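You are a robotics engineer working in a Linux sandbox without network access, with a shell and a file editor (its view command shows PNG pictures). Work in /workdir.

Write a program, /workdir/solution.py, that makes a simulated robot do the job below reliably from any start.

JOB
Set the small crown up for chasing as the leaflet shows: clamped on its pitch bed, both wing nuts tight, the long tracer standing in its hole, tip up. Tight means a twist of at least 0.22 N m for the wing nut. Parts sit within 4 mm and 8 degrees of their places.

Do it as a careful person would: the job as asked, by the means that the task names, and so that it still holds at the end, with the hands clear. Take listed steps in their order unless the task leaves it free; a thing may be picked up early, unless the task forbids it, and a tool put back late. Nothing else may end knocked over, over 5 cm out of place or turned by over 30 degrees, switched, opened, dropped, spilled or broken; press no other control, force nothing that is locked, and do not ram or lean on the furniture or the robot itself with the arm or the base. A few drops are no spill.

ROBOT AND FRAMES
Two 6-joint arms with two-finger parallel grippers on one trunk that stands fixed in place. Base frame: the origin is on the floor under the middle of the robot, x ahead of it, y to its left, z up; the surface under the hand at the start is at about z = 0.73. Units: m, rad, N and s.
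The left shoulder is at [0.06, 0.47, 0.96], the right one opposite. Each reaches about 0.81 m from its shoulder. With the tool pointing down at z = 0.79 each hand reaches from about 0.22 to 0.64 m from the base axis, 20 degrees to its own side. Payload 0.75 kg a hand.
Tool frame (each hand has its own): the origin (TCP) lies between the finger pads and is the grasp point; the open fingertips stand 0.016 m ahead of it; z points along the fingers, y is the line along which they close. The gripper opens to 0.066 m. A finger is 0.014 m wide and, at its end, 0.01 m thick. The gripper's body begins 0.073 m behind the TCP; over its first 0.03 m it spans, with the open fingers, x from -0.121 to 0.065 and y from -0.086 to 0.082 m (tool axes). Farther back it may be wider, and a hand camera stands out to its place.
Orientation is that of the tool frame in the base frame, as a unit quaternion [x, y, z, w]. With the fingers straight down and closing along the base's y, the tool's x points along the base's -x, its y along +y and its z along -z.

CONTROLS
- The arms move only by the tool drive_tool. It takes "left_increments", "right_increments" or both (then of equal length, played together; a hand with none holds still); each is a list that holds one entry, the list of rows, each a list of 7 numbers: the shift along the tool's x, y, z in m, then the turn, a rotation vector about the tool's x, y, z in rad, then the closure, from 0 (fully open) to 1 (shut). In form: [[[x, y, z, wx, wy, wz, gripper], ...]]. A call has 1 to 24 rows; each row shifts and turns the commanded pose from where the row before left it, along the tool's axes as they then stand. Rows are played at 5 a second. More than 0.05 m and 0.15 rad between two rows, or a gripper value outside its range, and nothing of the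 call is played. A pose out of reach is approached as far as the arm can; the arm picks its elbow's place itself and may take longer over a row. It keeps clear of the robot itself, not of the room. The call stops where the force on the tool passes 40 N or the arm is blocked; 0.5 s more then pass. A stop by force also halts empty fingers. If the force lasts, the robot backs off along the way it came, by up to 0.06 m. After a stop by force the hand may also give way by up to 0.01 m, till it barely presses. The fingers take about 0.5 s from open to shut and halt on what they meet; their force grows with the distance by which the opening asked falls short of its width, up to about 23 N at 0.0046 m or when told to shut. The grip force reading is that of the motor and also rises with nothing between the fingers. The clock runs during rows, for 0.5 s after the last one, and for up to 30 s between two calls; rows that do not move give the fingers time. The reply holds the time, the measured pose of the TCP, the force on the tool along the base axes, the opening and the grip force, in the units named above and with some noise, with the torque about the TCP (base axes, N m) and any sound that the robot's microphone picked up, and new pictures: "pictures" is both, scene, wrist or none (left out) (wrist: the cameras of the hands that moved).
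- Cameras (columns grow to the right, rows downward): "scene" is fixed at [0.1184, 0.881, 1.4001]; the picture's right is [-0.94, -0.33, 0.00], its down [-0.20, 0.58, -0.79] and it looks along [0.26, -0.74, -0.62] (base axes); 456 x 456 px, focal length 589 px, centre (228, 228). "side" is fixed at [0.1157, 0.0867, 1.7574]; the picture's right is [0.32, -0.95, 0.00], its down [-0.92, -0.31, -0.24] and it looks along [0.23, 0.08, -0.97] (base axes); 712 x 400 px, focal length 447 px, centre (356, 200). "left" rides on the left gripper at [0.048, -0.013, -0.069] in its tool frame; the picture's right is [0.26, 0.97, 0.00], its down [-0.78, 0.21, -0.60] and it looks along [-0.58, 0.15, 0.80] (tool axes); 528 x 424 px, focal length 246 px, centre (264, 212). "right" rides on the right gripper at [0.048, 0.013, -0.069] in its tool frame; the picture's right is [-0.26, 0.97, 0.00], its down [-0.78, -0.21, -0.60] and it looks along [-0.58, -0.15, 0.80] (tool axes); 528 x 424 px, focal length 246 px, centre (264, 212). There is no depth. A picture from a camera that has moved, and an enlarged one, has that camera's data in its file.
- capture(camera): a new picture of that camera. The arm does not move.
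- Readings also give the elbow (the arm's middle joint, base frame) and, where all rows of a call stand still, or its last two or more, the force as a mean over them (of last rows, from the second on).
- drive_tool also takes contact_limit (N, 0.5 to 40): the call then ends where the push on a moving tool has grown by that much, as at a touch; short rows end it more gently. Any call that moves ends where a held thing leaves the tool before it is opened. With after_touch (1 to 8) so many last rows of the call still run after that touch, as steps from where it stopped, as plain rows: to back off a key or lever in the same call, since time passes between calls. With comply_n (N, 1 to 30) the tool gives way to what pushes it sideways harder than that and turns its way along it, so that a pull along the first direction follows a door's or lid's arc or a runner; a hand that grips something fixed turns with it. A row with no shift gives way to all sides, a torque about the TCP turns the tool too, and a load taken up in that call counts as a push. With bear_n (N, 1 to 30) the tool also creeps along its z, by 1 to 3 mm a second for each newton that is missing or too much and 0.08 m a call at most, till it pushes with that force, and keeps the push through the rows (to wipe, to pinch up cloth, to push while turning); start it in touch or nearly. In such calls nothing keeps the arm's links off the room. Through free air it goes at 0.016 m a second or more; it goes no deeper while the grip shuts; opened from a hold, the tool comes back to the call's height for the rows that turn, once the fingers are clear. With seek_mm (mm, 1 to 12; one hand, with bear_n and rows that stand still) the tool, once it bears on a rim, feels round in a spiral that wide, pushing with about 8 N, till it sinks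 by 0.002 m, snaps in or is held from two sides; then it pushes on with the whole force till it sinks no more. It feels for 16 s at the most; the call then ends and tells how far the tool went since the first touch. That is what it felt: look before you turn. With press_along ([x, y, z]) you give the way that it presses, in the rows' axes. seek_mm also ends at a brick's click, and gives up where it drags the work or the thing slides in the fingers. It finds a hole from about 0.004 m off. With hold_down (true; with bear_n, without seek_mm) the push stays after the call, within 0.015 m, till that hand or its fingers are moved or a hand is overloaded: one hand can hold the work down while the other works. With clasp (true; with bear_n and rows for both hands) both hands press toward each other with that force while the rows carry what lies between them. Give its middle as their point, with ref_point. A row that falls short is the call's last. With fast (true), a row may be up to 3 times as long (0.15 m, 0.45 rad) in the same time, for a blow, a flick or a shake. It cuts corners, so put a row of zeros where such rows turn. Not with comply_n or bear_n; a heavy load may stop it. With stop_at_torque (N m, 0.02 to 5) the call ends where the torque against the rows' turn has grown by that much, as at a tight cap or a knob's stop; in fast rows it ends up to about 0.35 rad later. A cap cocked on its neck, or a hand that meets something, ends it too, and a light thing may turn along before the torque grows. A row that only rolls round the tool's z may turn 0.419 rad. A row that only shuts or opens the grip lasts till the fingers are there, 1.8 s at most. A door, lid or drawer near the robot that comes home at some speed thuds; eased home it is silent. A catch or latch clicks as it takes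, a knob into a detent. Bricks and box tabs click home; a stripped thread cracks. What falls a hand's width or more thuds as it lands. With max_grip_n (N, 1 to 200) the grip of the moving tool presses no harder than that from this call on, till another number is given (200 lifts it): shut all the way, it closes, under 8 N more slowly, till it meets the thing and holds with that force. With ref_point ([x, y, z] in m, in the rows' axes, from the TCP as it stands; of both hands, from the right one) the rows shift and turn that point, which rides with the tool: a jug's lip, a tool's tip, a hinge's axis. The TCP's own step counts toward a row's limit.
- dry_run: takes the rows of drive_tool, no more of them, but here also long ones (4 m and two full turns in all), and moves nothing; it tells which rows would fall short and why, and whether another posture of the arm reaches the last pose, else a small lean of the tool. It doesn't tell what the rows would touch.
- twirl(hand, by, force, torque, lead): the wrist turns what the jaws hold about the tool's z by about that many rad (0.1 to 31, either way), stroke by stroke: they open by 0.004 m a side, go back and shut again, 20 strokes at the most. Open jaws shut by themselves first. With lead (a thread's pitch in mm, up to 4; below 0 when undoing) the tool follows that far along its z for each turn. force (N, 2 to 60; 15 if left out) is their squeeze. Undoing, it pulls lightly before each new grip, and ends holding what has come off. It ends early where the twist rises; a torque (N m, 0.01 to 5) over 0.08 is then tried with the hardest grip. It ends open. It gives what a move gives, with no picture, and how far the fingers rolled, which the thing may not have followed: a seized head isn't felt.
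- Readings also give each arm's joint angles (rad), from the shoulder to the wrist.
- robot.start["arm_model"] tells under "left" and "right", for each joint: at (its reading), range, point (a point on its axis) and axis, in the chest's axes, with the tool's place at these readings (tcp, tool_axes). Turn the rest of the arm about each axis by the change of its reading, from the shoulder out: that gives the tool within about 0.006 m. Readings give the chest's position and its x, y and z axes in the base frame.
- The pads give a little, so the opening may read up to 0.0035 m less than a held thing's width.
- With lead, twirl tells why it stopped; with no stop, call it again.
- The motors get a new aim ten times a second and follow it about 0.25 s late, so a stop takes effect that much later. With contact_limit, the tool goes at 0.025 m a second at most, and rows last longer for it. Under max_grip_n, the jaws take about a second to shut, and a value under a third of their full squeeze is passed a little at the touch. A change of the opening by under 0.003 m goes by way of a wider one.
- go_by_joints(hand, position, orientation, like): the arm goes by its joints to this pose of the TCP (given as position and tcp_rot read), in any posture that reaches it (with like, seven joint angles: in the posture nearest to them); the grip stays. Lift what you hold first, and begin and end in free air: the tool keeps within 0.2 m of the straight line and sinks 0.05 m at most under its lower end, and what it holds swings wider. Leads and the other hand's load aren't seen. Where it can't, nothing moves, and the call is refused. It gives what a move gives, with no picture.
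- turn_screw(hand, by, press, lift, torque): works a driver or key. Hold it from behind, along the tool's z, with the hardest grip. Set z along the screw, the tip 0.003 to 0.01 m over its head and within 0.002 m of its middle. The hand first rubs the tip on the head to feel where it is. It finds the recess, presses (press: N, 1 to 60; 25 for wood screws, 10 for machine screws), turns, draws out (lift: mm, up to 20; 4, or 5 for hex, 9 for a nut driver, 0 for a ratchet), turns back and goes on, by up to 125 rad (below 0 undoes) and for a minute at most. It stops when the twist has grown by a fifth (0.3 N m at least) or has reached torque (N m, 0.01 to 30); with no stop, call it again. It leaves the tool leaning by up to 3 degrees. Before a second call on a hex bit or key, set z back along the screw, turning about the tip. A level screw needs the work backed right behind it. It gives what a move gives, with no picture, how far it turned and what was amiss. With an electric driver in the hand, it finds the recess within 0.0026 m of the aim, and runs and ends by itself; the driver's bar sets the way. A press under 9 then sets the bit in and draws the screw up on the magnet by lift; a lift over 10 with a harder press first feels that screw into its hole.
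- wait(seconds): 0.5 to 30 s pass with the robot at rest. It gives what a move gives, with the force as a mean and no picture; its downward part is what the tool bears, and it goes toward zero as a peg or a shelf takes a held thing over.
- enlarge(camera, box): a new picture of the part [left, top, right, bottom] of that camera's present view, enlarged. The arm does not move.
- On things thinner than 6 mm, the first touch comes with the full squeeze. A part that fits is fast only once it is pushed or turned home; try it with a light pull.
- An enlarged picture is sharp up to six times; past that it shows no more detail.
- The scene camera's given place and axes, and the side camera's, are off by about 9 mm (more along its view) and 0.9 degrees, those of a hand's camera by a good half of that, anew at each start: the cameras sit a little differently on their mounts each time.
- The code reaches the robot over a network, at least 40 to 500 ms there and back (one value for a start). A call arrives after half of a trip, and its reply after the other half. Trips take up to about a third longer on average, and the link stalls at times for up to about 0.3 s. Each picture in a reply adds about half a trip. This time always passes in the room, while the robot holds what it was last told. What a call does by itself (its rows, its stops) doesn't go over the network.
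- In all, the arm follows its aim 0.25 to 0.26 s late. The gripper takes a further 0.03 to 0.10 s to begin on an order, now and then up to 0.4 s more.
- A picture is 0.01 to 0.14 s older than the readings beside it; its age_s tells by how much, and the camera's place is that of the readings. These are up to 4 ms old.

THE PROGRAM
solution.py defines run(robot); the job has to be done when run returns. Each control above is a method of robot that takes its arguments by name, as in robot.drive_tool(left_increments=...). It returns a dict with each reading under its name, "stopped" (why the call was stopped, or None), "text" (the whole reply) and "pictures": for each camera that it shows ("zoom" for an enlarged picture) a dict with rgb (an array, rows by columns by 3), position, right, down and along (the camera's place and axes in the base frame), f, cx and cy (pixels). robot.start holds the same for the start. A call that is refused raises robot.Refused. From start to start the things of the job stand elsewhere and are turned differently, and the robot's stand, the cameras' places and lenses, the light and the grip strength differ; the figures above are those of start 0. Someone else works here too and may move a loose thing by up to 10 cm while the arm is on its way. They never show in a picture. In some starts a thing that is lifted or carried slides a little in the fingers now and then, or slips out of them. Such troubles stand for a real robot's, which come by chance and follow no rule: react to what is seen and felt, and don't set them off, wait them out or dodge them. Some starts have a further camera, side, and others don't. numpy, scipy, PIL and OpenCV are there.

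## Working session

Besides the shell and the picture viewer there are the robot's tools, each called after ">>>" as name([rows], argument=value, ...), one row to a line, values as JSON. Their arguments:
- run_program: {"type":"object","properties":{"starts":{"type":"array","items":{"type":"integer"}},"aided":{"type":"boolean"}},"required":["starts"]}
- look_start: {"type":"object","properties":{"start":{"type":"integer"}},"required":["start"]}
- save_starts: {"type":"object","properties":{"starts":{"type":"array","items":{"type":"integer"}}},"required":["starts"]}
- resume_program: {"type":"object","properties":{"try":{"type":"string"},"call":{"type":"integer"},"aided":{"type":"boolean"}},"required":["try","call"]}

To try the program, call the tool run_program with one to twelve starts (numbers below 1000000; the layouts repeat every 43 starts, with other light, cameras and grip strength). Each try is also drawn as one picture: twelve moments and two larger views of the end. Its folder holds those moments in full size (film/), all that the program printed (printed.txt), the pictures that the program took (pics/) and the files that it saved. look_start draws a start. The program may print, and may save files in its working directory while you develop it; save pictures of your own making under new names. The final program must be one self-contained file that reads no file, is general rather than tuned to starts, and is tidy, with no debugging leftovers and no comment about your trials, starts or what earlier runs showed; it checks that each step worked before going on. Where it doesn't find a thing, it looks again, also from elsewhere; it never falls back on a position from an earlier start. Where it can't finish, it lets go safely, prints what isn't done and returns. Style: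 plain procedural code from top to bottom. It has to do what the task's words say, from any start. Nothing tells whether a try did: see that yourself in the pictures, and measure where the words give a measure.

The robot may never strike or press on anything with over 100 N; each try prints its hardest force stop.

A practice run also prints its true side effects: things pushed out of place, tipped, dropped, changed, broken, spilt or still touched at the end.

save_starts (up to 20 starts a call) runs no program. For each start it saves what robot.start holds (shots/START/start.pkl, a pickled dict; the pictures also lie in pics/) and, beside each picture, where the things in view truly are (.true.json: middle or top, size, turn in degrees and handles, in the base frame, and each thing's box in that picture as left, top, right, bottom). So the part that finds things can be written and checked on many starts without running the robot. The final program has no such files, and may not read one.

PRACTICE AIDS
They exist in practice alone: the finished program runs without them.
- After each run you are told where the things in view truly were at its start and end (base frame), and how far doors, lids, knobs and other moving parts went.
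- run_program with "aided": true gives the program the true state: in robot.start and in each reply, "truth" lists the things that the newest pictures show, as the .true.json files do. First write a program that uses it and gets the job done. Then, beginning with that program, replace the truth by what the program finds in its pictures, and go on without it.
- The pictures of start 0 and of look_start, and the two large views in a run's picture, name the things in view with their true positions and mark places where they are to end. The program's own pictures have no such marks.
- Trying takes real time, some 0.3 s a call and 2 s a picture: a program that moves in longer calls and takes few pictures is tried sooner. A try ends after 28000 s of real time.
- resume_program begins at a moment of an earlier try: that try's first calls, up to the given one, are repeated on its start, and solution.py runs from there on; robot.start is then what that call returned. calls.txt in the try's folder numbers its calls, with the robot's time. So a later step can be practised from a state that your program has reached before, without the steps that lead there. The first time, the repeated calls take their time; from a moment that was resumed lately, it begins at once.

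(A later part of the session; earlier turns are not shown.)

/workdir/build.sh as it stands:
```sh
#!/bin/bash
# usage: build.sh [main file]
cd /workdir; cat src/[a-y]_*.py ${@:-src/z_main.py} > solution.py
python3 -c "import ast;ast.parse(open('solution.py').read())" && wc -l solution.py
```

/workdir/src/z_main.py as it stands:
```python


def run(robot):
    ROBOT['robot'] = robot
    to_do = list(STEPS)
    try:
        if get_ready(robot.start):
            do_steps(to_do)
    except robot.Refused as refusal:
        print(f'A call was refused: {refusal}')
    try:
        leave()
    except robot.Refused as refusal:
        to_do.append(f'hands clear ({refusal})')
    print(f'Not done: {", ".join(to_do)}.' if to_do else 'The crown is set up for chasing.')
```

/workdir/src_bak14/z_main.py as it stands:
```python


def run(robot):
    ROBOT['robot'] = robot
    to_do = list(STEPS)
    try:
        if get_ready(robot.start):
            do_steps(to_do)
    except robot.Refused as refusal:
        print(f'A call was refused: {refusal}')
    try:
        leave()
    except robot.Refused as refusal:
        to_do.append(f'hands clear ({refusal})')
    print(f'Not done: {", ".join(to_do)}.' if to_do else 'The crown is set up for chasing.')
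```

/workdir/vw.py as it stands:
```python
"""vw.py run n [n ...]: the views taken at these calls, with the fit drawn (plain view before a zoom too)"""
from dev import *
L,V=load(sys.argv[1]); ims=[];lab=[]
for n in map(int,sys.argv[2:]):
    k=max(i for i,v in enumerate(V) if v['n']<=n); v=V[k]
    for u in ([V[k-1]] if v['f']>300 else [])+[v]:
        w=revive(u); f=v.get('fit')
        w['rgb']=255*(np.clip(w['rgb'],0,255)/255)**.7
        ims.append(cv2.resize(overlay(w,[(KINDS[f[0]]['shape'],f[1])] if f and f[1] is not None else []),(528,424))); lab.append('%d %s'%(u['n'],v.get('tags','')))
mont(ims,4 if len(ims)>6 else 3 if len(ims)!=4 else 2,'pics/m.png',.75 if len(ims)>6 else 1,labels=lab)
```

View /workdir/runs/062_start1016/film.png

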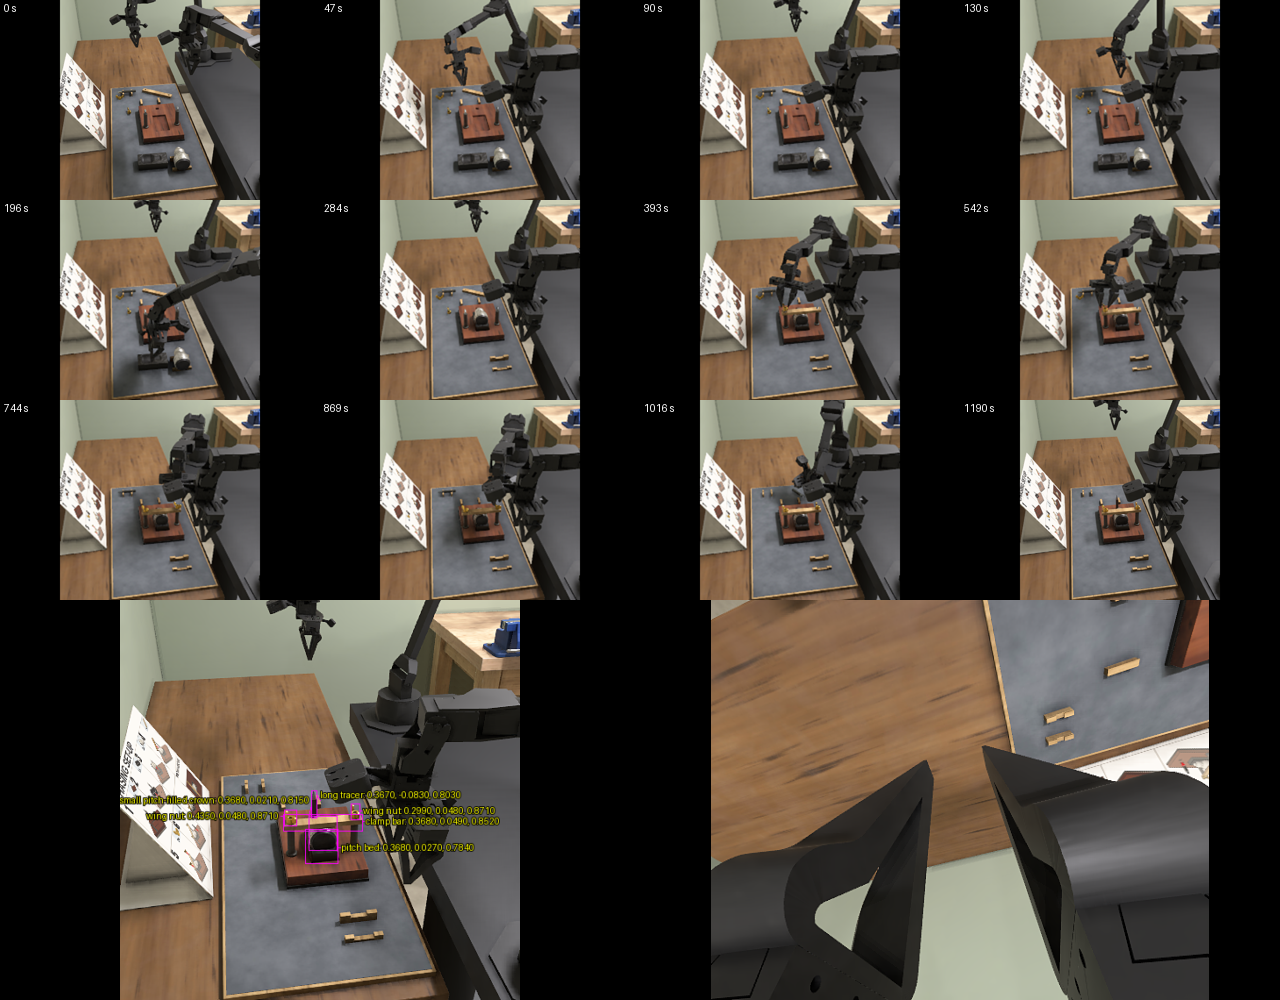

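```bash
cd /workdir; cat exp/drop.py; cat src/f_move.py
```

```text
DROP={'left':{},'armed':False}
_play=play
def play(hand,aims,rest=0,**o):
    if DROP['armed'] and len(aims)>=2 and DROP['rng'].random()<.6:
        DROP['armed']=False; t=ARMS[hand]['held']; DROP['left'][t['name']]-=1
        k=int(DROP['rng'].integers(1,len(aims)+1)); _play(hand,aims[:k],**o)
        if NOW[hand+'_finger_gap']>EMPTY:
            P(' DROPPING',t['name'],'row',k,len(aims),fmt(held_pose(hand)))
            ARMS[hand]['grip']=grip_for(NOW[hand+'_finger_gap']+.014); _play(hand,[],rest=3)
            ARMS[hand]['grip']=1.0; _play(hand,[],rest=1); _play(hand,[],rest=2)
        ARMS[hand].update(aim=read_tool(hand),adrift=True)
        return False
    return _play(hand,aims,rest,**o)
_tv2=carry
def carry(hand,goal,**k):
    t=ARMS[hand]['held']
    DROP['armed']=t is not None and DROP['left'].get(t['name'],0)>0
    r=_tv2(hand,goal,**k); DROP['armed']=False; P('  carried',r,(between(goal,tool(hand))[:3]*1e3).round(1),NOW[hand+'_force']); return r
def main(robot):
    DROP['rng']=np.random.default_rng(int(abs(robot.start['left_position'][0]*1e4+robot.start['right_position'][1]*1e5)))
    DROP['left']={n:1 for n in ('bed','crown','bar','nut','other nut','tracer')}
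    to_do = list(STEPS)
    ok = get_ready(robot.start); checkpoint('ready')
    if ok: do_steps(to_do)
    leave()
    print('RESULT', to_do or 'OK', 'calls', COUNT['n'], 't', NOW['clock'])


# ---------------------------------------------------------------- moving

ROBOT = {}


def call(control, **arguments):
    reply = getattr(ROBOT['robot'], control)(**arguments)
    NOW.update(reply)
    return reply


def grip_for(gap):
    return float(np.clip(1 - gap / 0.066, 0, 1))


def play(hand, aims, rest=0, **options):
    """Leads the commanded pose through the aims, a row each; tells whether the arm went all the way."""
    arm = ARMS[hand]
    aims = [arm['aim'], *aims]
    rows = [[*to_six(inv(start) @ end).tolist(), arm['grip']] for start, end in zip(aims, aims[1:])]
    rows += [[0, 0, 0, 0, 0, 0, arm['grip']]] * rest
    for first in range(0, len(rows), 24):
        reply = call('drive_tool', **{hand + '_increments': [rows[first:first + 24]]}, **options)
        if reply['stopped'] or 'out of reach' in reply['text']:
            arm.update(aim=read_tool(hand), adrift=True)
            return False
    arm['aim'] = aims[-1]
    return True


def tie_aim(hand):
    """Makes the robot's commanded pose the same as the one noted here again, after a stop has left that in doubt."""
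    arm = ARMS[hand]
    if arm['adrift']:
        angles = solve_angles(hand, read_tool(hand))
        aim = links(hand, angles + dead_band(hand, angles)[0] - arm['trim'] + arm['tied_trim'])[-1]
        try:
            call('go_by_joints', hand=hand, position=(aim[:3, 3] + arm['shoulder']).tolist(),
                 orientation=Rotation.from_matrix(aim[:3, :3]).as_quat().tolist(), like=NOW[hand + '_joint angles'])
            arm.update(aim=aim, trim=arm['tied_trim'], adrift=False)
        except ROBOT['robot'].Refused:
            pass


def set_grip(hand, grip, **options):
    ARMS[hand]['grip'] = grip
    return play(hand, [], rest=1, **options)


def play_angles(hand, waypoints, stride=0.04, turn=0.14, **options):
    """Leads the commanded joint angles through the waypoints, in rows no longer than a stride and a turn."""
    aims, start = [], solve_angles(hand, ARMS[hand]['aim'])
    for end in waypoints:
        count = 1
        while True:
            poses = [links(hand, angles)[-1] for angles in np.linspace(start, end, count + 1)]
            steps = np.array([between(a, b) for a, b in zip(poses, poses[1:])])
            excess = max(norm(steps[:, :3]).max() / stride, norm(steps[:, 3:]).max() / turn,
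                         np.abs(end - start).max() / count / 0.2)
            if excess <= 1:
                break
            count = max(count + 1, int(count * excess))
        aims += poses[1:]
        start = end
    return play(hand, aims, **options)


def dead_band(hand, angles):
    """The middle and half width of the band by which each joint's command leads its reading, for sag and friction."""
    reach = norm((links(hand, angles)[5] @ shift(z=0.06))[:2, 3])
    middle = np.array([0, 9 - 38 * reach, 2, 0, -3.5, 0]) * MM + ARMS[hand]['trim']
    return middle, np.array([4, 30 * reach - 2, 7, 2.5, 2.5, 4]) * MM


def follow(hand, waypoints, learn=True, **options):
    """Takes the joints' readings through the waypoints, commanding as much beyond each as friction holds them back."""
    arm = ARMS[hand]
    start = at = solve_angles(hand, read_tool(hand))
    lead, commands = solve_angles(hand, arm['aim']) - at, []
    for angles in waypoints:
        middle, half = dead_band(hand, angles)
        change = angles - at
        way = np.sign(change) * (np.abs(change) > 0.0008)
        edge = middle + way * half * np.where(np.abs(change) > 0.02, 1, 0.75)
        short = ((edge - lead) * way > 0) | (np.abs(change) > 0.02)
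        lead, at = np.where(short, edge, lead), angles
        commands.append(np.maximum(angles + lead, LOWEST - 0.1))
    went = play_angles(hand, commands, **options)
    if went and learn:
        at = solve_angles(hand, read_tool(hand))
        moved = ((at - start) * way > 0.003) | (np.abs(change) > 0.02)
        arm['trim'] = np.clip(arm['trim'] + 0.4 * moved * (commands[-1] - at - middle - way * half), -0.05, 0.05)
        if not arm['adrift']:
            arm['tied_trim'] = arm['trim']
    return went


def slide(hand, goal, stride=0.012, **options):
    """Moves the tool along a straight line."""
    start = tool(hand)
    way = between(start, goal)
    count = int(max(norm(way[:3]) / stride, norm(way[3:]) / 0.1)) + 1
    poses = np.array([nudged(start, way * share) for share in np.arange(1, count + 1) / count])
    return follow(hand, angles_for(hand, poses), **options)


def relax(hand):
    """Puts the joints' commands in the middle of their friction, so that the arm does not creep from where it is."""
    angles = solve_angles(hand, read_tool(hand))
    play_angles(hand, [angles + dead_band(hand, angles)[0]])


def swung(aim, turn):
    """The commanded pose turned at the wrist, whose joints follow small steps far better than those of the arm."""
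    return aim @ shift(z=-WRIST) @ to_pose([0, 0, 0, *turn]) @ shift(z=WRIST)


def swing_for(hand, goal, point):
    """The turn at the wrist that brings a point of the tool over its place, and how far that turn lifts the point."""
    now = tool(hand)
    moves = np.cross(now[:3, :2].T, apply(now, point) - apply(now, (0, 0, -WRIST))).T
    miss = apply(goal, point) - apply(now, point)
    turn = np.r_[0.85 * np.linalg.solve(moves[:2], miss[:2]), 0.6 * between(now, goal)[3:] @ now[:3, 2]]
    turn = np.clip(turn, -0.025, 0.025)
    return turn, moves[2] @ turn[:2]


def wiggle(hand):
    """Leads the fingertips round a small circle, so that a part that presses on a rim finds its way in."""
    aim, angles = ARMS[hand]['aim'], np.arange(0, 541, 60) * DEG
    play(hand, [swung(aim, (0.012 * np.cos(angle), 0.012 * np.sin(angle), 0)) for angle in angles] + [aim])


def lower(hand, goal, point, guided=0.0, wiggle_over=np.inf):
    """Sinks to a pose in short steps, the wrist keeping a point over its place but for the last, guided stretch.

    It ends there, or where the tool presses on something; returns how far above its place the point stays.
    """
    lag, drags, wiggles = 0.0, [], 2
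    for _ in range(40):
        at = apply(tool(hand), point)
        miss = apply(goal, point) - at
        push = NOW[hand + '_force'][2] - (max(np.median(drags), 0) if drags else 3)
        stalled = lag > 0.03 or (lag > 0.003 and push > 4.5) or (lag > 0 and push > 10)
        if miss[2] > -0.0008 - lag / 10 or (stalled and not (wiggles and wiggle_over < -miss[2] < guided + 0.008)):
            break
        if stalled:
            wiggles -= 1
            wiggle(hand)
            lag = max(lag - (at - apply(tool(hand), point))[2], 0)
            continue
        step = np.clip(-miss[2], 0.0015, 0.003)
        turn, lift = swing_for(hand, goal, point) if -miss[2] > guided and lag < 0.006 else (np.zeros(3), 0.0)
        if not play(hand, [raised(hand, swung(ARMS[hand]['aim'], turn), -max(step + lift, step / 2))]):
            lag = 0.0
            break
        sunk = at[2] - apply(tool(hand), point)[2]
        lag = lag + step - sunk if sunk < 0.4 * step else 0.0
        if lag == 0:
            drags.append(NOW[hand + '_force'][2])
    height = (apply(tool(hand), point) - apply(goal, point))[2]
    if lag > 0.003:
        play(hand, [raised(hand, ARMS[hand]['aim'], lag - 0.001)])
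    return height


def raised(hand, aim, by):
    """The commanded pose shifted so that the tool truly goes straight up."""
    return shift(*(read_tool(hand) @ inv(tool(hand)))[:3, 2] * by) @ aim


def roll(hand, angle, step=0.41, **options):
    """Turns the wrist alone, till its joint is commanded to this angle about the tool's z."""
    aim = ARMS[hand]['aim']
    by = angle - SIDE[hand] * solve_angles(hand, aim)[5]
    count = int(abs(by) / step) + 1
    return play(hand, [aim @ spin(2, by * (k + 1) / count) for k in range(count)], **options)


def route(hand, goal):
    """Joint waypoints to the goal angles that keep the hand and its load clear, rising no more than needed.

    Where the hand is too cramped for that, it makes do with less room or draws back along its fingers first.
    """
    if not in_range(goal):
        return None
    here, points, parts = read_angles(hand), moving_skin(hand), obstacles()

    def room(angles):
        return clearance(apply(true_tool(hand, angles), points), parts)

    def free(begin, end, margin):
        count = int(np.abs(end - begin) @ (0.6, 0.6, 0.5, 0.25, 0.25, 0.13) / 0.015) + 3
        return all(room(angles) > margin for angles in np.linspace(begin, end, count)[1:-1])

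    rise = np.array([0, -1, 0, 0, 0, 0])
    for margin, give, back in ((0.028, 0.003, 0), (0.019, 0.003, 0), (0.019, 0.003, 0.025), (0.019, 0.003, 0.05),
                               (0.015, 0.006, 0)):
        start = angles_for(hand, true_tool(hand, here) @ shift(z=-back)) if back else here
        at_here, at_start, at_goal = (min(room(angles), 0.018) - give for angles in (here, start, goal))
        if back and not (in_range(start) and free(here, start, at_here)):
            continue
        begin = [start] * (back > 0)
        if free(start, goal, min(at_start, at_goal) if np.abs(goal - start).max() < 0.3 else margin):
            return begin + [goal]
        for height in (0.05, 0.1, 0.16, 0.24, 0.33, 0.45, 0.6):
            for up, down in ((height, 0), (0, height), (height, height / 3), (height / 3, height), (height, height)):
                first, second = start + up * rise, goal + down * rise
                if free(first, second, margin) and free(start, first, at_start) and free(second, goal, at_goal):
                    return begin + [first] * (up > 0) + [second] * (down > 0) + [goal]
    return None


def travel(hand, goal, **options):
    """Takes the tool to a pose by a clear way; tells whether it got there."""
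    waypoints = route(hand, angles_for(hand, goal))
    if waypoints is None:
        return False
    tie_aim(hand)
    stride = 0.04 if ARMS[hand]['held'] is None else 0.025
    return follow(hand, waypoints, stride=stride, rest=1, **options)


def carry(hand, goal):
    """Takes the held part to a pose, by way of a level lane into that pose where this keeps the part much lower."""
    here, points, parts = tool(hand), moving_skin(hand), obstacles()

    def top(pose):
        waypoints = route(hand, angles_for(hand, pose)) or []
        return max((true_tool(hand, angles)[2, 3] for angles in waypoints), default=np.inf)

    lanes = [[shift(*spin(2, angle * DEG)[:3, 0] * way) @ goal for way in np.arange(length, 0.005, -0.01)]
             for length in (0.09, 0.15) for angle in range(0, 360, 45)]
    gate, lowest = goal, top(goal) - 0.03
    for lane in sorted(lanes, key=lambda lane: norm(between(here, lane[0])[:3]) + 0.01 * len(lane)):
        if lowest > max(here[2, 3], goal[2, 3]) and all(clearance(apply(at, points), parts) > 0.008 for at in lane):
            height = top(lane[0])
            if height < lowest:
                gate, lowest = lane[0], height - 0.015
    return travel(hand, gate) and (gate is goal or slide(hand, goal, rest=1))


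def park(hand):
    """Puts the arm up and out of the way, on its own side."""
    angles = np.array([0.15, -0.35, 1.95, 0, 1.45, 0.15])
    if np.abs(read_angles(hand) - angles)[:3].max() > 0.1:
        travel(hand, true_tool(hand, angles))
```

```bash
cd /workdir; sed -i "s/DROP\['left'\]={n:1 for n in ('bed','crown','bar','nut','other nut','tracer')}/DROP['left']={n:1 for n in ('nut','other nut','tracer')}/" exp/drop.py; ./build.sh exp/harness.py exp/aid.py exp/drop.py
```

```text
2268 solution.py
```

>>> run_program(starts=[1024,1025,1026,1027,1028,1029,1030,1031,1032,1033], aided=true)

```text
start 1024: the program ran to its end; ended at 1138 s after 799 calls; force stops 0; side effects: none; picture: runs/063_start1024/film.png
truly, at the start (base frame, m): pitch bed middle [0.555, 0.108, 0.76], turned 159.0 degrees; small pitch-filled crown middle [0.377, 0.147, 0.78], turned 0.0 degrees; clamp bar middle [0.381, -0.348, 0.752], turned -70.0 degrees; long tracer middle [0.55, -0.383, 0.764], turned -90.0 degrees; wing nut middle [0.497, -0.435, 0.756], turned 83.0 degrees; wing nut middle [0.546, -0.334, 0.756], turned 38.0 degrees; chasing clamp middle [0.417, -0.098, 0.807], turned -90.0 degrees; grey work board middle [0.452, -0.098, 0.747], turned -90.0 degrees; leaflet middle [0.761, -0.106, 0.863], turned -88.0 degrees
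truly, at the end (base frame, m): pitch bed middle [0.418, -0.074, 0.784], turned -90.0 degrees; small pitch-filled crown middle [0.418, -0.08, 0.815], turned -1.0 degrees; clamp bar middle [0.417, -0.053, 0.852], turned 90.0 degrees; long tracer middle [0.417, -0.184, 0.803], turned -89.0 degrees; wing nut middle [0.349, -0.052, 0.871], turned -21.0 degrees; wing nut middle [0.485, -0.053, 0.871], turned 153.0 degrees; blue name plate middle [0.417, 0.405, 0.766], turned -90.0 degrees; red name plate middle [0.465, 0.405, 0.766], turned -90.0 degrees; yellow name plate middle [0.513, 0.405, 0.766], turned -90.0 degrees; plate block middle [0.465, 0.405, 0.74], turned -90.0 degrees; blue checked cloth middle [0.504, 0.581, 0.747]; chasing clamp middle [0.417, -0.099, 0.807], turned -90.0 degrees; divider middle [0.665, 0.422, 0.768], turned -90.0 degrees
RESULT OK calls 799 t 1137.9

start 1025: the program ran to its end; ended at 566 s after 271 calls; force stops 0; side effects: none; picture: runs/063_start1025/film.png
truly, at the start (base frame, m): pitch bed middle [0.453, 0.276, 0.76], turned 61.0 degrees; small pitch-filled crown middle [0.327, 0.247, 0.78], turned 0.0 degrees; clamp bar middle [0.469, -0.178, 0.758], turned 79.0 degrees; long tracer middle [0.5, -0.283, 0.764], turned -90.0 degrees; wing nut middle [0.493, -0.367, 0.756], turned -112.0 degrees; wing nut middle [0.502, 0.019, 0.756], turned 156.0 degrees; chasing clamp middle [0.367, 0.002, 0.807], turned -90.0 degrees; grey work board middle [0.402, 0.002, 0.747], turned -90.0 degrees; leaflet middle [0.724, 0.004, 0.863], turned -89.0 degrees
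truly, at the end (base frame, m): pitch bed middle [0.367, 0.027, 0.784], turned -90.0 degrees; small pitch-filled crown middle [0.367, 0.022, 0.815], turned 0.0 degrees; clamp bar middle [0.367, 0.048, 0.852], turned -90.0 degrees; long tracer middle [0.5, -0.283, 0.764], turned -90.0 degrees; wing nut middle [0.493, -0.367, 0.756], turned -112.0 degrees; wing nut middle [0.485, 0.022, 0.753], turned 106.0 degrees; blue name plate middle [0.367, 0.505, 0.766], turned -90.0 degrees; red name plate middle [0.415, 0.505, 0.766], turned -90.0 degrees; yellow name plate middle [0.463, 0.505, 0.766], turned -90.0 degrees; plate block middle [0.415, 0.505, 0.74], turned -90.0 degrees; divider middle [0.615, 0.478, 0.768], turned -90.0 degrees; blue checked cloth middle [0.453, 0.681, 0.747]; divider middle [0.615, 0.522, 0.768], turned -90.0 degrees; slotted block middle [0.615, 0.5, 0.74], turned -90.0 degrees
RESULT ['first wing nut tight', 'second wing nut tight', 'both wing nuts tried again', 'tracer in its hole'] calls 271 t 566.4

start 1026: the program ran to its end; ended at 1198 s after 766 calls; force stops 0; side effects: none; picture: runs/063_start1026/film.png
truly, at the start (base frame, m): pitch bed middle [0.602, 0.362, 0.76], turned 34.0 degrees; small pitch-filled crown middle [0.427, 0.297, 0.78], turned 0.0 degrees; clamp bar middle [0.439, -0.216, 0.757], turned -174.0 degrees; long tracer middle [0.6, -0.233, 0.764], turned -90.0 degrees; wing nut middle [0.519, -0.218, 0.756], turned -121.0 degrees; wing nut middle [0.576, -0.285, 0.756], turned 162.0 degrees; chasing clamp middle [0.467, 0.052, 0.807], turned -90.0 degrees; grey work board middle [0.502, 0.052, 0.747], turned -90.0 degrees
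truly, at the end (base frame, m): pitch bed middle [0.468, 0.078, 0.784], turned -90.0 degrees; small pitch-filled crown middle [0.468, 0.072, 0.815], turned 1.0 degrees; clamp bar middle [0.467, 0.098, 0.852], turned -90.0 degrees; long tracer middle [0.467, -0.033, 0.803], turned -89.0 degrees; wing nut middle [0.535, 0.098, 0.871], turned -8.0 degrees; wing nut middle [0.399, 0.098, 0.871], turned 134.0 degrees; blue name plate middle [0.467, 0.555, 0.766], turned -90.0 degrees; red name plate middle [0.515, 0.555, 0.766], turned -90.0 degrees; plate block middle [0.515, 0.555, 0.74], turned -90.0 degrees; yellow name plate middle [0.563, 0.555, 0.766], turned -90.0 degrees
RESULT OK calls 766 t 1198.0

start 1027: the program ran to its end; ended at 1250 s after 654 calls; force stops 0; side effects: none; picture: runs/063_start1027/film.png
truly, at the start (base frame, m): pitch bed middle [0.506, 0.282, 0.76], turned -155.0 degrees; small pitch-filled crown middle [0.327, 0.247, 0.78], turned 0.0 degrees; clamp bar middle [0.367, -0.291, 0.752], turned 6.0 degrees; long tracer middle [0.5, -0.283, 0.764], turned -90.0 degrees; wing nut middle [0.562, -0.16, 0.756], turned 3.0 degrees; wing nut middle [0.464, -0.242, 0.756], turned 166.0 degrees; chasing clamp middle [0.367, 0.002, 0.807], turned -90.0 degrees; grey work board middle [0.402, 0.002, 0.747], turned -90.0 degrees; leaflet middle [0.704, -0.054, 0.863], turned -89.0 degrees
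truly, at the end (base frame, m): pitch bed middle [0.367, 0.027, 0.784], turned -90.0 degrees; small pitch-filled crown middle [0.366, 0.021, 0.815], turned -1.0 degrees; clamp bar middle [0.367, 0.048, 0.852], turned 89.0 degrees; long tracer middle [0.367, -0.083, 0.803], turned -90.0 degrees; wing nut middle [0.435, 0.048, 0.871], turned 39.0 degrees; wing nut middle [0.299, 0.048, 0.871], turned -21.0 degrees; blue name plate middle [0.367, 0.505, 0.766], turned -90.0 degrees; red name plate middle [0.415, 0.505, 0.766], turned -90.0 degrees; yellow name plate middle [0.463, 0.505, 0.766], turned -90.0 degrees; plate block middle [0.415, 0.505, 0.74], turned -90.0 degrees; divider middle [0.615, 0.478, 0.768], turned -90.0 degrees; blue checked cloth middle [0.454, 0.681, 0.747]; divider middle [0.615, 0.522, 0.768], turned -90.0 degrees; slotted block middle [0.615, 0.5, 0.74], turned -90.0 degrees
RESULT OK calls 654 t 1250.1

start 1028: the program ran to its end; ended at 1432 s after 758 calls; force stops 0; side effects: none; picture: runs/063_start1028/film.png
truly, at the start (base frame, m): pitch bed middle [0.505, 0.226, 0.76], turned -100.0 degrees; small pitch-filled crown middle [0.377, 0.147, 0.78], turned 0.0 degrees; clamp bar middle [0.437, -0.288, 0.761], turned -90.0 degrees; long tracer middle [0.55, -0.383, 0.764], turned -90.0 degrees; wing nut middle [0.619, -0.272, 0.756], turned 19.0 degrees; wing nut middle [0.418, -0.447, 0.756], turned -127.0 degrees; chasing clamp middle [0.417, -0.098, 0.807], turned -90.0 degrees; grey work board middle [0.452, -0.098, 0.747], turned -90.0 degrees; blue name plate middle [0.417, 0.405, 0.766], turned -90.0 degrees; red name plate middle [0.465, 0.405, 0.766], turned -90.0 degrees; plate block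 middle [0.465, 0.405, 0.74], turned -90.0 degrees; yellow name plate middle [0.513, 0.405, 0.766], turned -90.0 degrees
truly, at the end (base frame, m): pitch bed middle [0.417, -0.073, 0.784], turned -90.0 degrees; small pitch-filled crown middle [0.418, -0.079, 0.815], turned 1.0 degrees; clamp bar middle [0.417, -0.052, 0.852], turned 90.0 degrees; long tracer middle [0.417, -0.183, 0.803], turned -90.0 degrees; wing nut middle [0.485, -0.052, 0.871], turned -24.0 degrees; wing nut middle [0.349, -0.052, 0.871], turned 162.0 degrees; blue name plate middle [0.417, 0.405, 0.766], turned -90.0 degrees; red name plate middle [0.465, 0.405, 0.766], turned -90.0 degrees; yellow name plate middle [0.513, 0.405, 0.766], turned -90.0 degrees; plate block middle [0.465, 0.405, 0.74], turned -90.0 degrees; blue checked cloth middle [0.503, 0.581, 0.747]; divider middle [0.665, 0.422, 0.768], turned -90.0 degrees
RESULT OK calls 758 t 1431.6

start 1029: the program ran to its end; ended at 1117 s after 744 calls; force stops 0; side effects: none; picture: runs/063_start1029/film.png
truly, at the start (base frame, m): pitch bed middle [0.53, 0.288, 0.76], turned 39.0 degrees; small pitch-filled crown middle [0.377, 0.247, 0.78], turned 0.0 degrees; clamp bar middle [0.437, -0.188, 0.761], turned -90.0 degrees; long tracer middle [0.55, -0.283, 0.764], turned -90.0 degrees; wing nut middle [0.576, -0.173, 0.756], turned -18.0 degrees; wing nut middle [0.569, -0.021, 0.756], turned 39.0 degrees; chasing clamp middle [0.417, 0.002, 0.807], turned -90.0 degrees; grey work board middle [0.452, 0.002, 0.747], turned -90.0 degrees
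truly, at the end (base frame, m): pitch bed middle [0.418, 0.027, 0.784], turned -90.0 degrees; small pitch-filled crown middle [0.417, 0.021, 0.815], turned -1.0 degrees; clamp bar middle [0.417, 0.049, 0.852], turned 90.0 degrees; long tracer middle [0.417, -0.083, 0.803], turned -88.0 degrees; wing nut middle [0.349, 0.048, 0.871], turned -56.0 degrees; wing nut middle [0.485, 0.048, 0.871], turned 5.0 degrees; blue name plate middle [0.417, 0.505, 0.766], turned -90.0 degrees; red name plate middle [0.465, 0.505, 0.766], turned -90.0 degrees; yellow name plate middle [0.513, 0.505, 0.766], turned -90.0 degrees; plate block middle [0.465, 0.505, 0.74], turned -90.0 degrees; blue checked cloth middle [0.503, 0.681, 0.747]
RESULT OK calls 744 t 1117.0

start 1030: the program ran to its end; ended at 1518 s after 804 calls; force stops 0; side effects: none; picture: runs/063_start1030/film.png
truly, at the start (base frame, m): pitch bed middle [0.414, 0.308, 0.76], turned -107.0 degrees; small pitch-filled crown middle [0.327, 0.247, 0.78], turned 0.0 degrees; clamp bar middle [0.522, -0.177, 0.752], turned 170.0 degrees; long tracer middle [0.5, -0.283, 0.764], turned -90.0 degrees; wing nut middle [0.266, -0.339, 0.756], turned 95.0 degrees; wing nut middle [0.404, -0.316, 0.756], turned 6.0 degrees; chasing clamp middle [0.367, 0.002, 0.807], turned -90.0 degrees; grey work board middle [0.402, 0.002, 0.747], turned -90.0 degrees
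truly, at the end (base frame, m): pitch bed middle [0.367, 0.026, 0.784], turned -90.0 degrees; small pitch-filled crown middle [0.367, 0.021, 0.815], turned 0.0 degrees; clamp bar middle [0.368, 0.048, 0.852], turned 90.0 degrees; long tracer middle [0.366, -0.083, 0.803], turned 90.0 degrees; wing nut middle [0.299, 0.048, 0.871], turned 159.0 degrees; wing nut middle [0.435, 0.048, 0.871], turned -60.0 degrees; blue name plate middle [0.367, 0.505, 0.766], turned -90.0 degrees; red name plate middle [0.415, 0.505, 0.766], turned -90.0 degrees; yellow name plate middle [0.463, 0.505, 0.766], turned -90.0 degrees; plate block middle [0.415, 0.505, 0.74], turned -90.0 degrees; divider middle [0.615, 0.478, 0.768], turned -90.0 degrees; blue checked cloth middle [0.453, 0.681, 0.747]; divider middle [0.615, 0.522, 0.768], turned -90.0 degrees; slotted block middle [0.615, 0.5, 0.74], turned -90.0 degrees
RESULT OK calls 804 t 1518.1

start 1031: the program ran to its end; ended at 1344 s after 835 calls; force stops 0; side effects: none; picture: runs/063_start1031/film.png
truly, at the start (base frame, m): pitch bed middle [0.489, 0.282, 0.76], turned -31.0 degrees; small pitch-filled crown middle [0.377, 0.197, 0.78], turned 0.0 degrees; clamp bar middle [0.437, -0.238, 0.761], turned -90.0 degrees; long tracer middle [0.55, -0.333, 0.764], turned -90.0 degrees; wing nut middle [0.504, -0.415, 0.756], turned -112.0 degrees; wing nut middle [0.613, -0.181, 0.756], turned 146.0 degrees; chasing clamp middle [0.417, -0.048, 0.807], turned -90.0 degrees; grey work board middle [0.452, -0.048, 0.747], turned -90.0 degrees; leaflet middle [0.77, -0.046, 0.863], turned -93.0 degrees
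truly, at the end (base frame, m): pitch bed middle [0.417, -0.023, 0.784], turned -90.0 degrees; small pitch-filled crown middle [0.417, -0.028, 0.815], turned -1.0 degrees; clamp bar middle [0.417, -0.002, 0.852], turned -90.0 degrees; long tracer middle [0.417, -0.133, 0.803], turned 90.0 degrees; wing nut middle [0.349, -0.002, 0.871], turned -21.0 degrees; wing nut middle [0.485, -0.002, 0.871], turned 109.0 degrees; blue name plate middle [0.417, 0.455, 0.766], turned -90.0 degrees; red name plate middle [0.465, 0.455, 0.766], turned -90.0 degrees; plate block middle [0.465, 0.455, 0.74], turned -90.0 degrees; yellow name plate middle [0.513, 0.455, 0.766], turned -90.0 degrees; blue checked cloth middle [0.504, 0.631, 0.747]; divider middle [0.665, 0.428, 0.768], turned -90.0 degrees
RESULT OK calls 835 t 1343.7

start 1032: the program ran to its end; ended at 1507 s after 847 calls; force stops 0; side effects: none; picture: runs/063_start1032/film.png
truly, at the start (base frame, m): pitch bed middle [0.523, 0.241, 0.76], turned -58.0 degrees; small pitch-filled crown middle [0.327, 0.447, 0.78], turned 0.0 degrees; clamp bar middle [0.496, 0.005, 0.756], turned -126.0 degrees; long tracer middle [0.5, -0.083, 0.764], turned -90.0 degrees; wing nut middle [0.328, -0.031, 0.756], turned -20.0 degrees; wing nut middle [0.585, -0.097, 0.756], turned 4.0 degrees; chasing clamp middle [0.367, 0.202, 0.807], turned -90.0 degrees; grey work board middle [0.402, 0.202, 0.747], turned -90.0 degrees
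truly, at the end (base frame, m): pitch bed middle [0.368, 0.228, 0.784], turned -90.0 degrees; small pitch-filled crown middle [0.367, 0.222, 0.815], turned -1.0 degrees; clamp bar middle [0.368, 0.249, 0.852], turned -90.0 degrees; long tracer middle [0.367, 0.118, 0.803], turned 90.0 degrees; wing nut middle [0.435, 0.248, 0.871], turned -26.0 degrees; wing nut middle [0.299, 0.248, 0.871], turned -18.0 degrees; chasing clamp middle [0.367, 0.202, 0.807], turned -90.0 degrees; grey work board middle [0.402, 0.202, 0.747], turned -90.0 degrees; blue name plate middle [0.367, 0.705, 0.766], turned -90.0 degrees; red name plate middle [0.415, 0.705, 0.766], turned -90.0 degrees; yellow name plate middle [0.463, 0.705, 0.766], turned -90.0 degrees; plate block middle [0.415, 0.705, 0.74], turned -90.0 degrees
RESULT OK calls 847 t 1507.3

start 1033: the program ran to its end; ended at 1844 s after 891 calls; force stops 0; side effects: none; picture: runs/063_start1033/film.png
truly, at the start (base frame, m): pitch bed middle [0.55, 0.204, 0.76], turned 110.0 degrees; small pitch-filled crown middle [0.327, 0.347, 0.78], turned 0.0 degrees; clamp bar middle [0.345, -0.14, 0.752], turned 46.0 degrees; long tracer middle [0.5, -0.183, 0.764], turned -90.0 degrees; wing nut middle [0.312, -0.05, 0.756], turned -2.0 degrees; wing nut middle [0.557, -0.022, 0.756], turned -36.0 degrees; chasing clamp middle [0.367, 0.102, 0.807], turned -90.0 degrees; grey work board middle [0.402, 0.102, 0.747], turned -90.0 degrees; leaflet middle [0.726, 0.084, 0.863], turned -90.0 degrees
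truly, at the end (base frame, m): pitch bed middle [0.367, 0.126, 0.784], turned -90.0 degrees; small pitch-filled crown middle [0.366, 0.121, 0.815], turned 0.0 degrees; clamp bar middle [0.367, 0.147, 0.852], turned -90.0 degrees; long tracer middle [0.456, -0.172, 0.764], turned -102.0 degrees; wing nut middle [0.299, 0.148, 0.871], turned -29.0 degrees; wing nut middle [0.435, 0.148, 0.871], turned 150.0 degrees; blue name plate middle [0.367, 0.605, 0.766], turned -90.0 degrees; red name plate middle [0.415, 0.605, 0.766], turned -90.0 degrees; yellow name plate middle [0.463, 0.605, 0.766], turned -90.0 degrees; plate block middle [0.415, 0.605, 0.74], turned -90.0 degrees; divider middle [0.615, 0.578, 0.768], turned -90.0 degrees; chasing clamp middle [0.367, 0.102, 0.807], turned -90.0 degrees
RESULT ['tracer in its hole'] calls 891 t 1843.8
```

```bash
cd /workdir; for r in runs/063_*; do echo == $r; grep -E "DROPPING|study (nut|other nut|tracer) s0\.[0-9]+ \[|plan (nut|other)|DRAG|SEAT (nut|other|tracer)|TAKE FAILED|RESULT" $r/dev.txt | sed -n '/DROPPING/,$p' | sed -E 's/ +/ /g; s/\[[^]]*\] \[[^]]*\]//' | cut -c1-70 | tr '\n' '|' | cut -c1-1100; echo; done
```

```text
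== runs/063_start1024
#714 DROPPING tracer row 1 12 |#721 study tracer s0.64  T[ 1.5 -1. -3.1] y-93.0 t90|#797 SEAT tracer right t 1129.5|RESULT OK calls 799 t 1137.9|

== runs/063_start1025
#257 DROPPING other nut row 8 18 |#264 study other nut s0.63  T[-0.1 -0.6 0.4] y106.0 t98|#264 plan other nut None 8.2s|#269 study other nut s0.61  T[-0.9 -0.2 -1.3] y106.0 t98|#269 plan other nut None 10.2s|#269 DRAG other nut False |#269 SEAT other nut FAILED t 539.0|RESULT ['first wing nut tight', 'second wing nut tight', 'both wing nu|

== runs/063_start1026
#218 DROPPING nut row 7 30 |#225 study nut s0.72  T[-0.3 0.7 -0.2] y-74.0 t0|#225 plan nut ('right', 'g10 w40 l0>0', '', False, 6.7) 5.0s|#257 plan nut ('left', 'g15 w40 l20>20', '', True, 3.7) 0.0s|#292 SEAT nut left t 503.8|#457 plan other nut ('right', 'g4 w40 l30>30', '', True, 4.7) 0.0s|#495 SEAT other nut right t 788.2|#689 DROPPING tracer row 4 15 |#696 study tracer s0.72  T[ 0.3 0.6 -1.2] y-118.0 t90|#764 SEAT tracer right t 1190.0|RESULT OK calls 766 t 1198.0|

== runs/063_start1027
#605 DROPPING tracer row 10 12 |#612 study tracer s0.75  T[ 0.4 -0.2 -0.1] y-132.0 t90|#653 SEAT tracer right t 1243.0|RESULT OK calls 654 t 1250.1|

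== runs/063_start1028
#421 DROPPING nut row 9 20 |#430 study nut s0.73  T[-0.3 -0.9 -0.2] y-71.0 t0|#430 plan nut ('right', 'g11 w40 l0>0', '', True, 3.2) 0.1s|#464 SEAT nut right t 885.7|#651 DROPPING tracer row 7 12 |#658 study tracer s0.67  T[-0.7 -0.5 -1.7] y-107.0 t90|#661 study tracer s0.69  T[-0.5 -0.5 -1.2] y-107.0 t90|#676 DRAG tracer True |#684 study tracer s0.66  T[-1. -0.8 0.1] y-108.0 t90|#756 SEAT tracer right t 1422.2|RESULT OK calls 758 t 1431.6|

== runs/063_start1029
#232 DROPPING nut row 1 12 |#242 study nut s0.70  T[ 0.7 0.6 -0.7] y0.0 t0|#242 plan nut ('left', 'g8 w40 l10>10', '', True, 3.7) 0.1s|#273 SEAT nut left t 454.0|#459 plan other nut ('right', 'g13 w40 l10>10', '', True, 3.4) 0.0s|#476 DROPPING other nut row 16 17 |#486 SEAT other nut right t 737.5|#694 DROPPING tracer row 15 16 |#701 study tracer s0.73  T[ 0.3 0.9 -0.9] y22.0 t90|#742 SEAT tracer right t 1108.7|RESULT OK calls 744 t 1117.0|

== runs/063_start1030
#411 DROPPING other nut row 9 27 |#420 study other nut s0.67  T[-0.1 -0.1 -0.7] y-174.0 t98|#420 plan other nut ('right', 'g307 w40R l33>45', '', False, 8.9) 6.9s|#459 study other nut s0.64  T[-0.6 0.1 -1.4] y36.0 t0|#459 plan other nut ('right', 'g8 w40 l10>10', '', True, 3.2) 0.0s|#497 SEAT other nut right t 952.4|#688 TAKE FAILED tracer 0.0003|#691 study tracer s0.57  T[-0.3 -0.6 -1.2] y-90.0 t90|#734 TAKE FAILED tracer 0.0|#737 study tracer s0.64  T[ 0.7 -0.2 -0.5] y-116.0 t90|#754 DROPPING tracer row 8 24 |#763 study tracer s0.63  T[-0. -0.2 -0.9] y146.0 t90|#803 SEAT tracer right t 1511.1|RESULT OK calls 804 t 1518.1|

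== runs/063_start1031
#260 DROPPING other nut row 7 8 |#269 study other nut s0.73  T[ 0.8 0. -0.4] y137.0 t0|#269 plan other nut ('right', 'g6 w40 l20>20', '', True, 4.8) 0.1s|#311 SEAT other nut right t 529.4|#487 plan nut ('right', 'g10 w40 l0>0', '', True, 3.2) 0.0s|#526 SEAT nut right t 850.4|#747 DROPPING tracer row 20 23 |#762 TAKE FAILED tracer 0.0299|#765 study tracer s0.65  T[-0.2 0.7 0.2] y-172.0 t90|#834 SEAT tracer right t 1337.8|RESULT OK calls 835 t 1343.7|

== runs/063_start1032
#187 DROPPING other nut row 1 15 |#197 study other nut s0.66  T[-3.2 0.5 -1.5] y11.0 t120|#197 plan other nut None 15.2s|#200 study other nut s0.67  T[-2.8 0.5 -1.5] y11.0 t120|#203 study tracer s0.75  T[-3.4 -4.6 -2.2] y-90.0 t90|#203 plan other nut None 28.9s|#217 DRAG other nut True |#221 study other nut s0.71  T[-3.4 1.4 -0.4] y13.0 t98|#221 plan other nut ('right', 'g307 w40R l34>45', '', False, 9.0) 7.8s|#240 study other nut s0.53  T[ 0.5 -0.2 -0.6] y28.0 t88|#240 plan other nut ('left', 'g307 w40R l23>45', '', False, 10.4) 7.1s|#254 TAKE FAILED other nut 0.0001|#258 study other nut s0.58  T[ 0.3 0.3 -0.5] y3.0 t98|#258 plan other nut ('left', 'g271 w20R l1>0', '', False, 14.4) 12.0s|#298 study other nut s0.58  T[ 1. 0.6 -0.4] y1.0 t98|#298 plan other nut ('left', 'g307 w40R l33>45', '', False, 8.9) 5.8s|#333 study other nut s0.75  T[-0.8 1.8 -0.7] y-132.0 t0|#333 plan other nut ('left', 'g10 w40 l1>0', '', True, 3.0) 0.0s|#369 SEAT other nut left t 756.8|#530 plan nut ('right', 'g26 w17 l31>30', '', False, 8.2) 9.5s|#548 DROPPING nut row 11 17 |#556 study nut s0.74  T[ 0. 0. -

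== runs/063_start1033
#218 DROPPING nut row 12 26 |#227 study nut s0.70  T[-0.3 0.7 -0.1] y79.0 t0|#227 plan nut ('left', 'g10 w40 l0>0', '', True, 4.0) 0.2s|#264 SEAT nut left t 498.4|#431 plan other nut ('left', 'g11 w40 l0>0', '', True, 3.0) 0.1s|#451 DROPPING other nut row 1 12 |#461 study other nut s0.79  T[-0.5 0. 0.2] y-2.0 t0|#461 plan other nut ('left', 'g11 w40 l0>0', '', True, 3.1) 0.0s|#497 SEAT other nut left t 839.2|#698 DROPPING tracer row 2 12 |#890 SEAT tracer FAILED t 1840.0|RESULT ['tracer in its hole'] calls 891 t 1843.8|
```

```bash
cd /workdir; sed -n '/DROPPING other/,$p' runs/063_start1025/dev.txt | cut -c1-170; sed -n '/DROPPING tracer/,$p' runs/063_start1033/dev.txt | cut -c1-150 | head -14; python3 vw.py 063_start1025 264 269; cp pics/m.png pics/m1.png; python3 vw.py 063_start1033 $(sed -n '/DROPPING tracer/,$p' runs/063_start1033/dev.txt | grep study | head -4 | awk '{print substr($1,2)}'); cat an85.py
```

```text
#257  DROPPING other nut row 8 18 [109.6  -0.1 152.1] [ 32.4  -5.6 -21.8]
#260  TRAVEL FAILED right [  21.7 -133.6  104.7] [ 0. 15.  0.] [0.74 0.67 1.29 0.15 1.38 0.67] 
#260   carried False [158.9  48.8  73.2] [8.7, 6.5, -1.8]
#260   LOST other nut [105.  -7.  15.]
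#260   rough gap 0.0 T[-13.2 -26.7 153.6] y106.0 t98
#264  study other nut s0.63 [107.4  16.7   9.9] [ 97.9   0.  104.3] T[-0.1 -0.6  0.4] y106.0 t98
#264 plan other nut None 8.2s
#269  study other nut s0.61 [106.6  17.3   8.4] [ 99.    0.  103.5] T[-0.9 -0.2 -1.3] y106.0 t98
#269 plan other nut None 10.2s
#269  DRAG other nut False [117.  20.   7.] [60.  0.  0.]
#269 SEAT other nut FAILED t 539.0
CK other_nut call 269
RESULT ['first wing nut tight', 'second wing nut tight', 'both wing nuts tried again', 'tracer in its hole'] calls 271 t 566.4
#698  DROPPING tracer row 2 12 [  91.9 -272.9   66.6] [75.  89.1 63.5]
#701  TRAVEL FAILED right [ -91.5 -297.5   60. ] [  1.    0.9 120.1] [ 0.89  0.29  2.11  0.07  0.73 -1.13] 
#701   carried False [179.9  24.5  18.3] [8.8, 5.5, -2.7]
#701   LOST tracer [  92. -273.   15.]
#701   held FAIL s0.71 moved [0. 0. 0.] [0. 0. 0.] gap 0.0 at [  91.5 -273.4   68.2] [56.8 88.7 45.2] T[ 2.7  0.6 49.2] y-102.0 t73
#717  study tracer s0.73 NONE [ 101. -280.    5.] T[  89 -274   19] y-102.0 t73
#719  study tracer s0.21 NONE [ 203. -277.    5.] T[  89 -274   19] y-102.0 t73
#731  study tracer s0.18 NONE [ 98. -31.   5.] T[  89 -274   19] y-102.0 t73
#733  study tracer s0.17 NONE [98. 29.  5.] T[  89 -274   19] y-102.0 t73
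#733  study tracer s0.17 NONE [ 98. -22.   5.] T[  89 -274   19] y-102.0 t73
#768  study tracer s0.07 NONE [ 23. -10.   5.] T[  89 -274   19] y-102.0 t73
#770  study tracer s0.04 NONE [ 17. 101.   5.] T[  89 -274   19] y-102.0 t73
#770  study tracer s0.00 NONE [ 5. 53.  5.] T[  89 -274   19] y-102.0 t73
#773  study tracer s0.19 NONE [104.  71.   5.] T[  89 -274   19] y-102.0 t73
from dev import *
import dev,time,collections
def state(run,ck):
    a,t,n,_,_=pickle.load(open(f'runs/{run}/ck_{ck}.pkl','rb')); ARMS.update(a); NOW.update(n); THINGS.clear()
    for name,u in t.items():
        new_thing(name,u['kind']).update({k:u[k] for k in ('pose','last','taken','seated')})
def P6(p,e): return shift(*np.array(p)*MM)@to_pose([0,0,0,*Rotation.from_euler('xyz',e,degrees=True).as_rotvec()])
def why(t):
    parts=obstacles(t); out=[]
    for k,g in enumerate(t['grasps']):
        T=t['pose']@g['approach']; r=[reach_costs(h,T[None])[0] for h in HANDS]
        if min(r)<np.inf: out.append((k,int(g['width']*1e3),round(np.arccos(-T[2,2])/DEG),np.round(r,1).tolist(),round(float(room_cost(T,g['gap'],parts)),1)))
    print(len(out),'reachable; with room:',[o for o in out if o[-1]<np.inf])
goals=turns(shift(.068,.046,.1225),24)
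if __name__=='__main__':
  for run,name,p,e in (('060_start189','nut',(146.5,-3.2,12.7),(119.9,0,49.6)),('060_start192','other nut',(69,-44.6,41),(98.2,0,156.9))):
    state(run,'bar'); t=THINGS[name]; t['pose']=P6(p,e); why(t)
    c=collections.Counter(); _c=cheapest_way
    def cw(*a): r=_c(*a); c['n']+=1; c['cost']=r[0]; return r
    dev.cheapest_way=cw; t0=time.time(); print(plan(t,goals),c,time.time()-t0); dev.cheapest_way=_c
```

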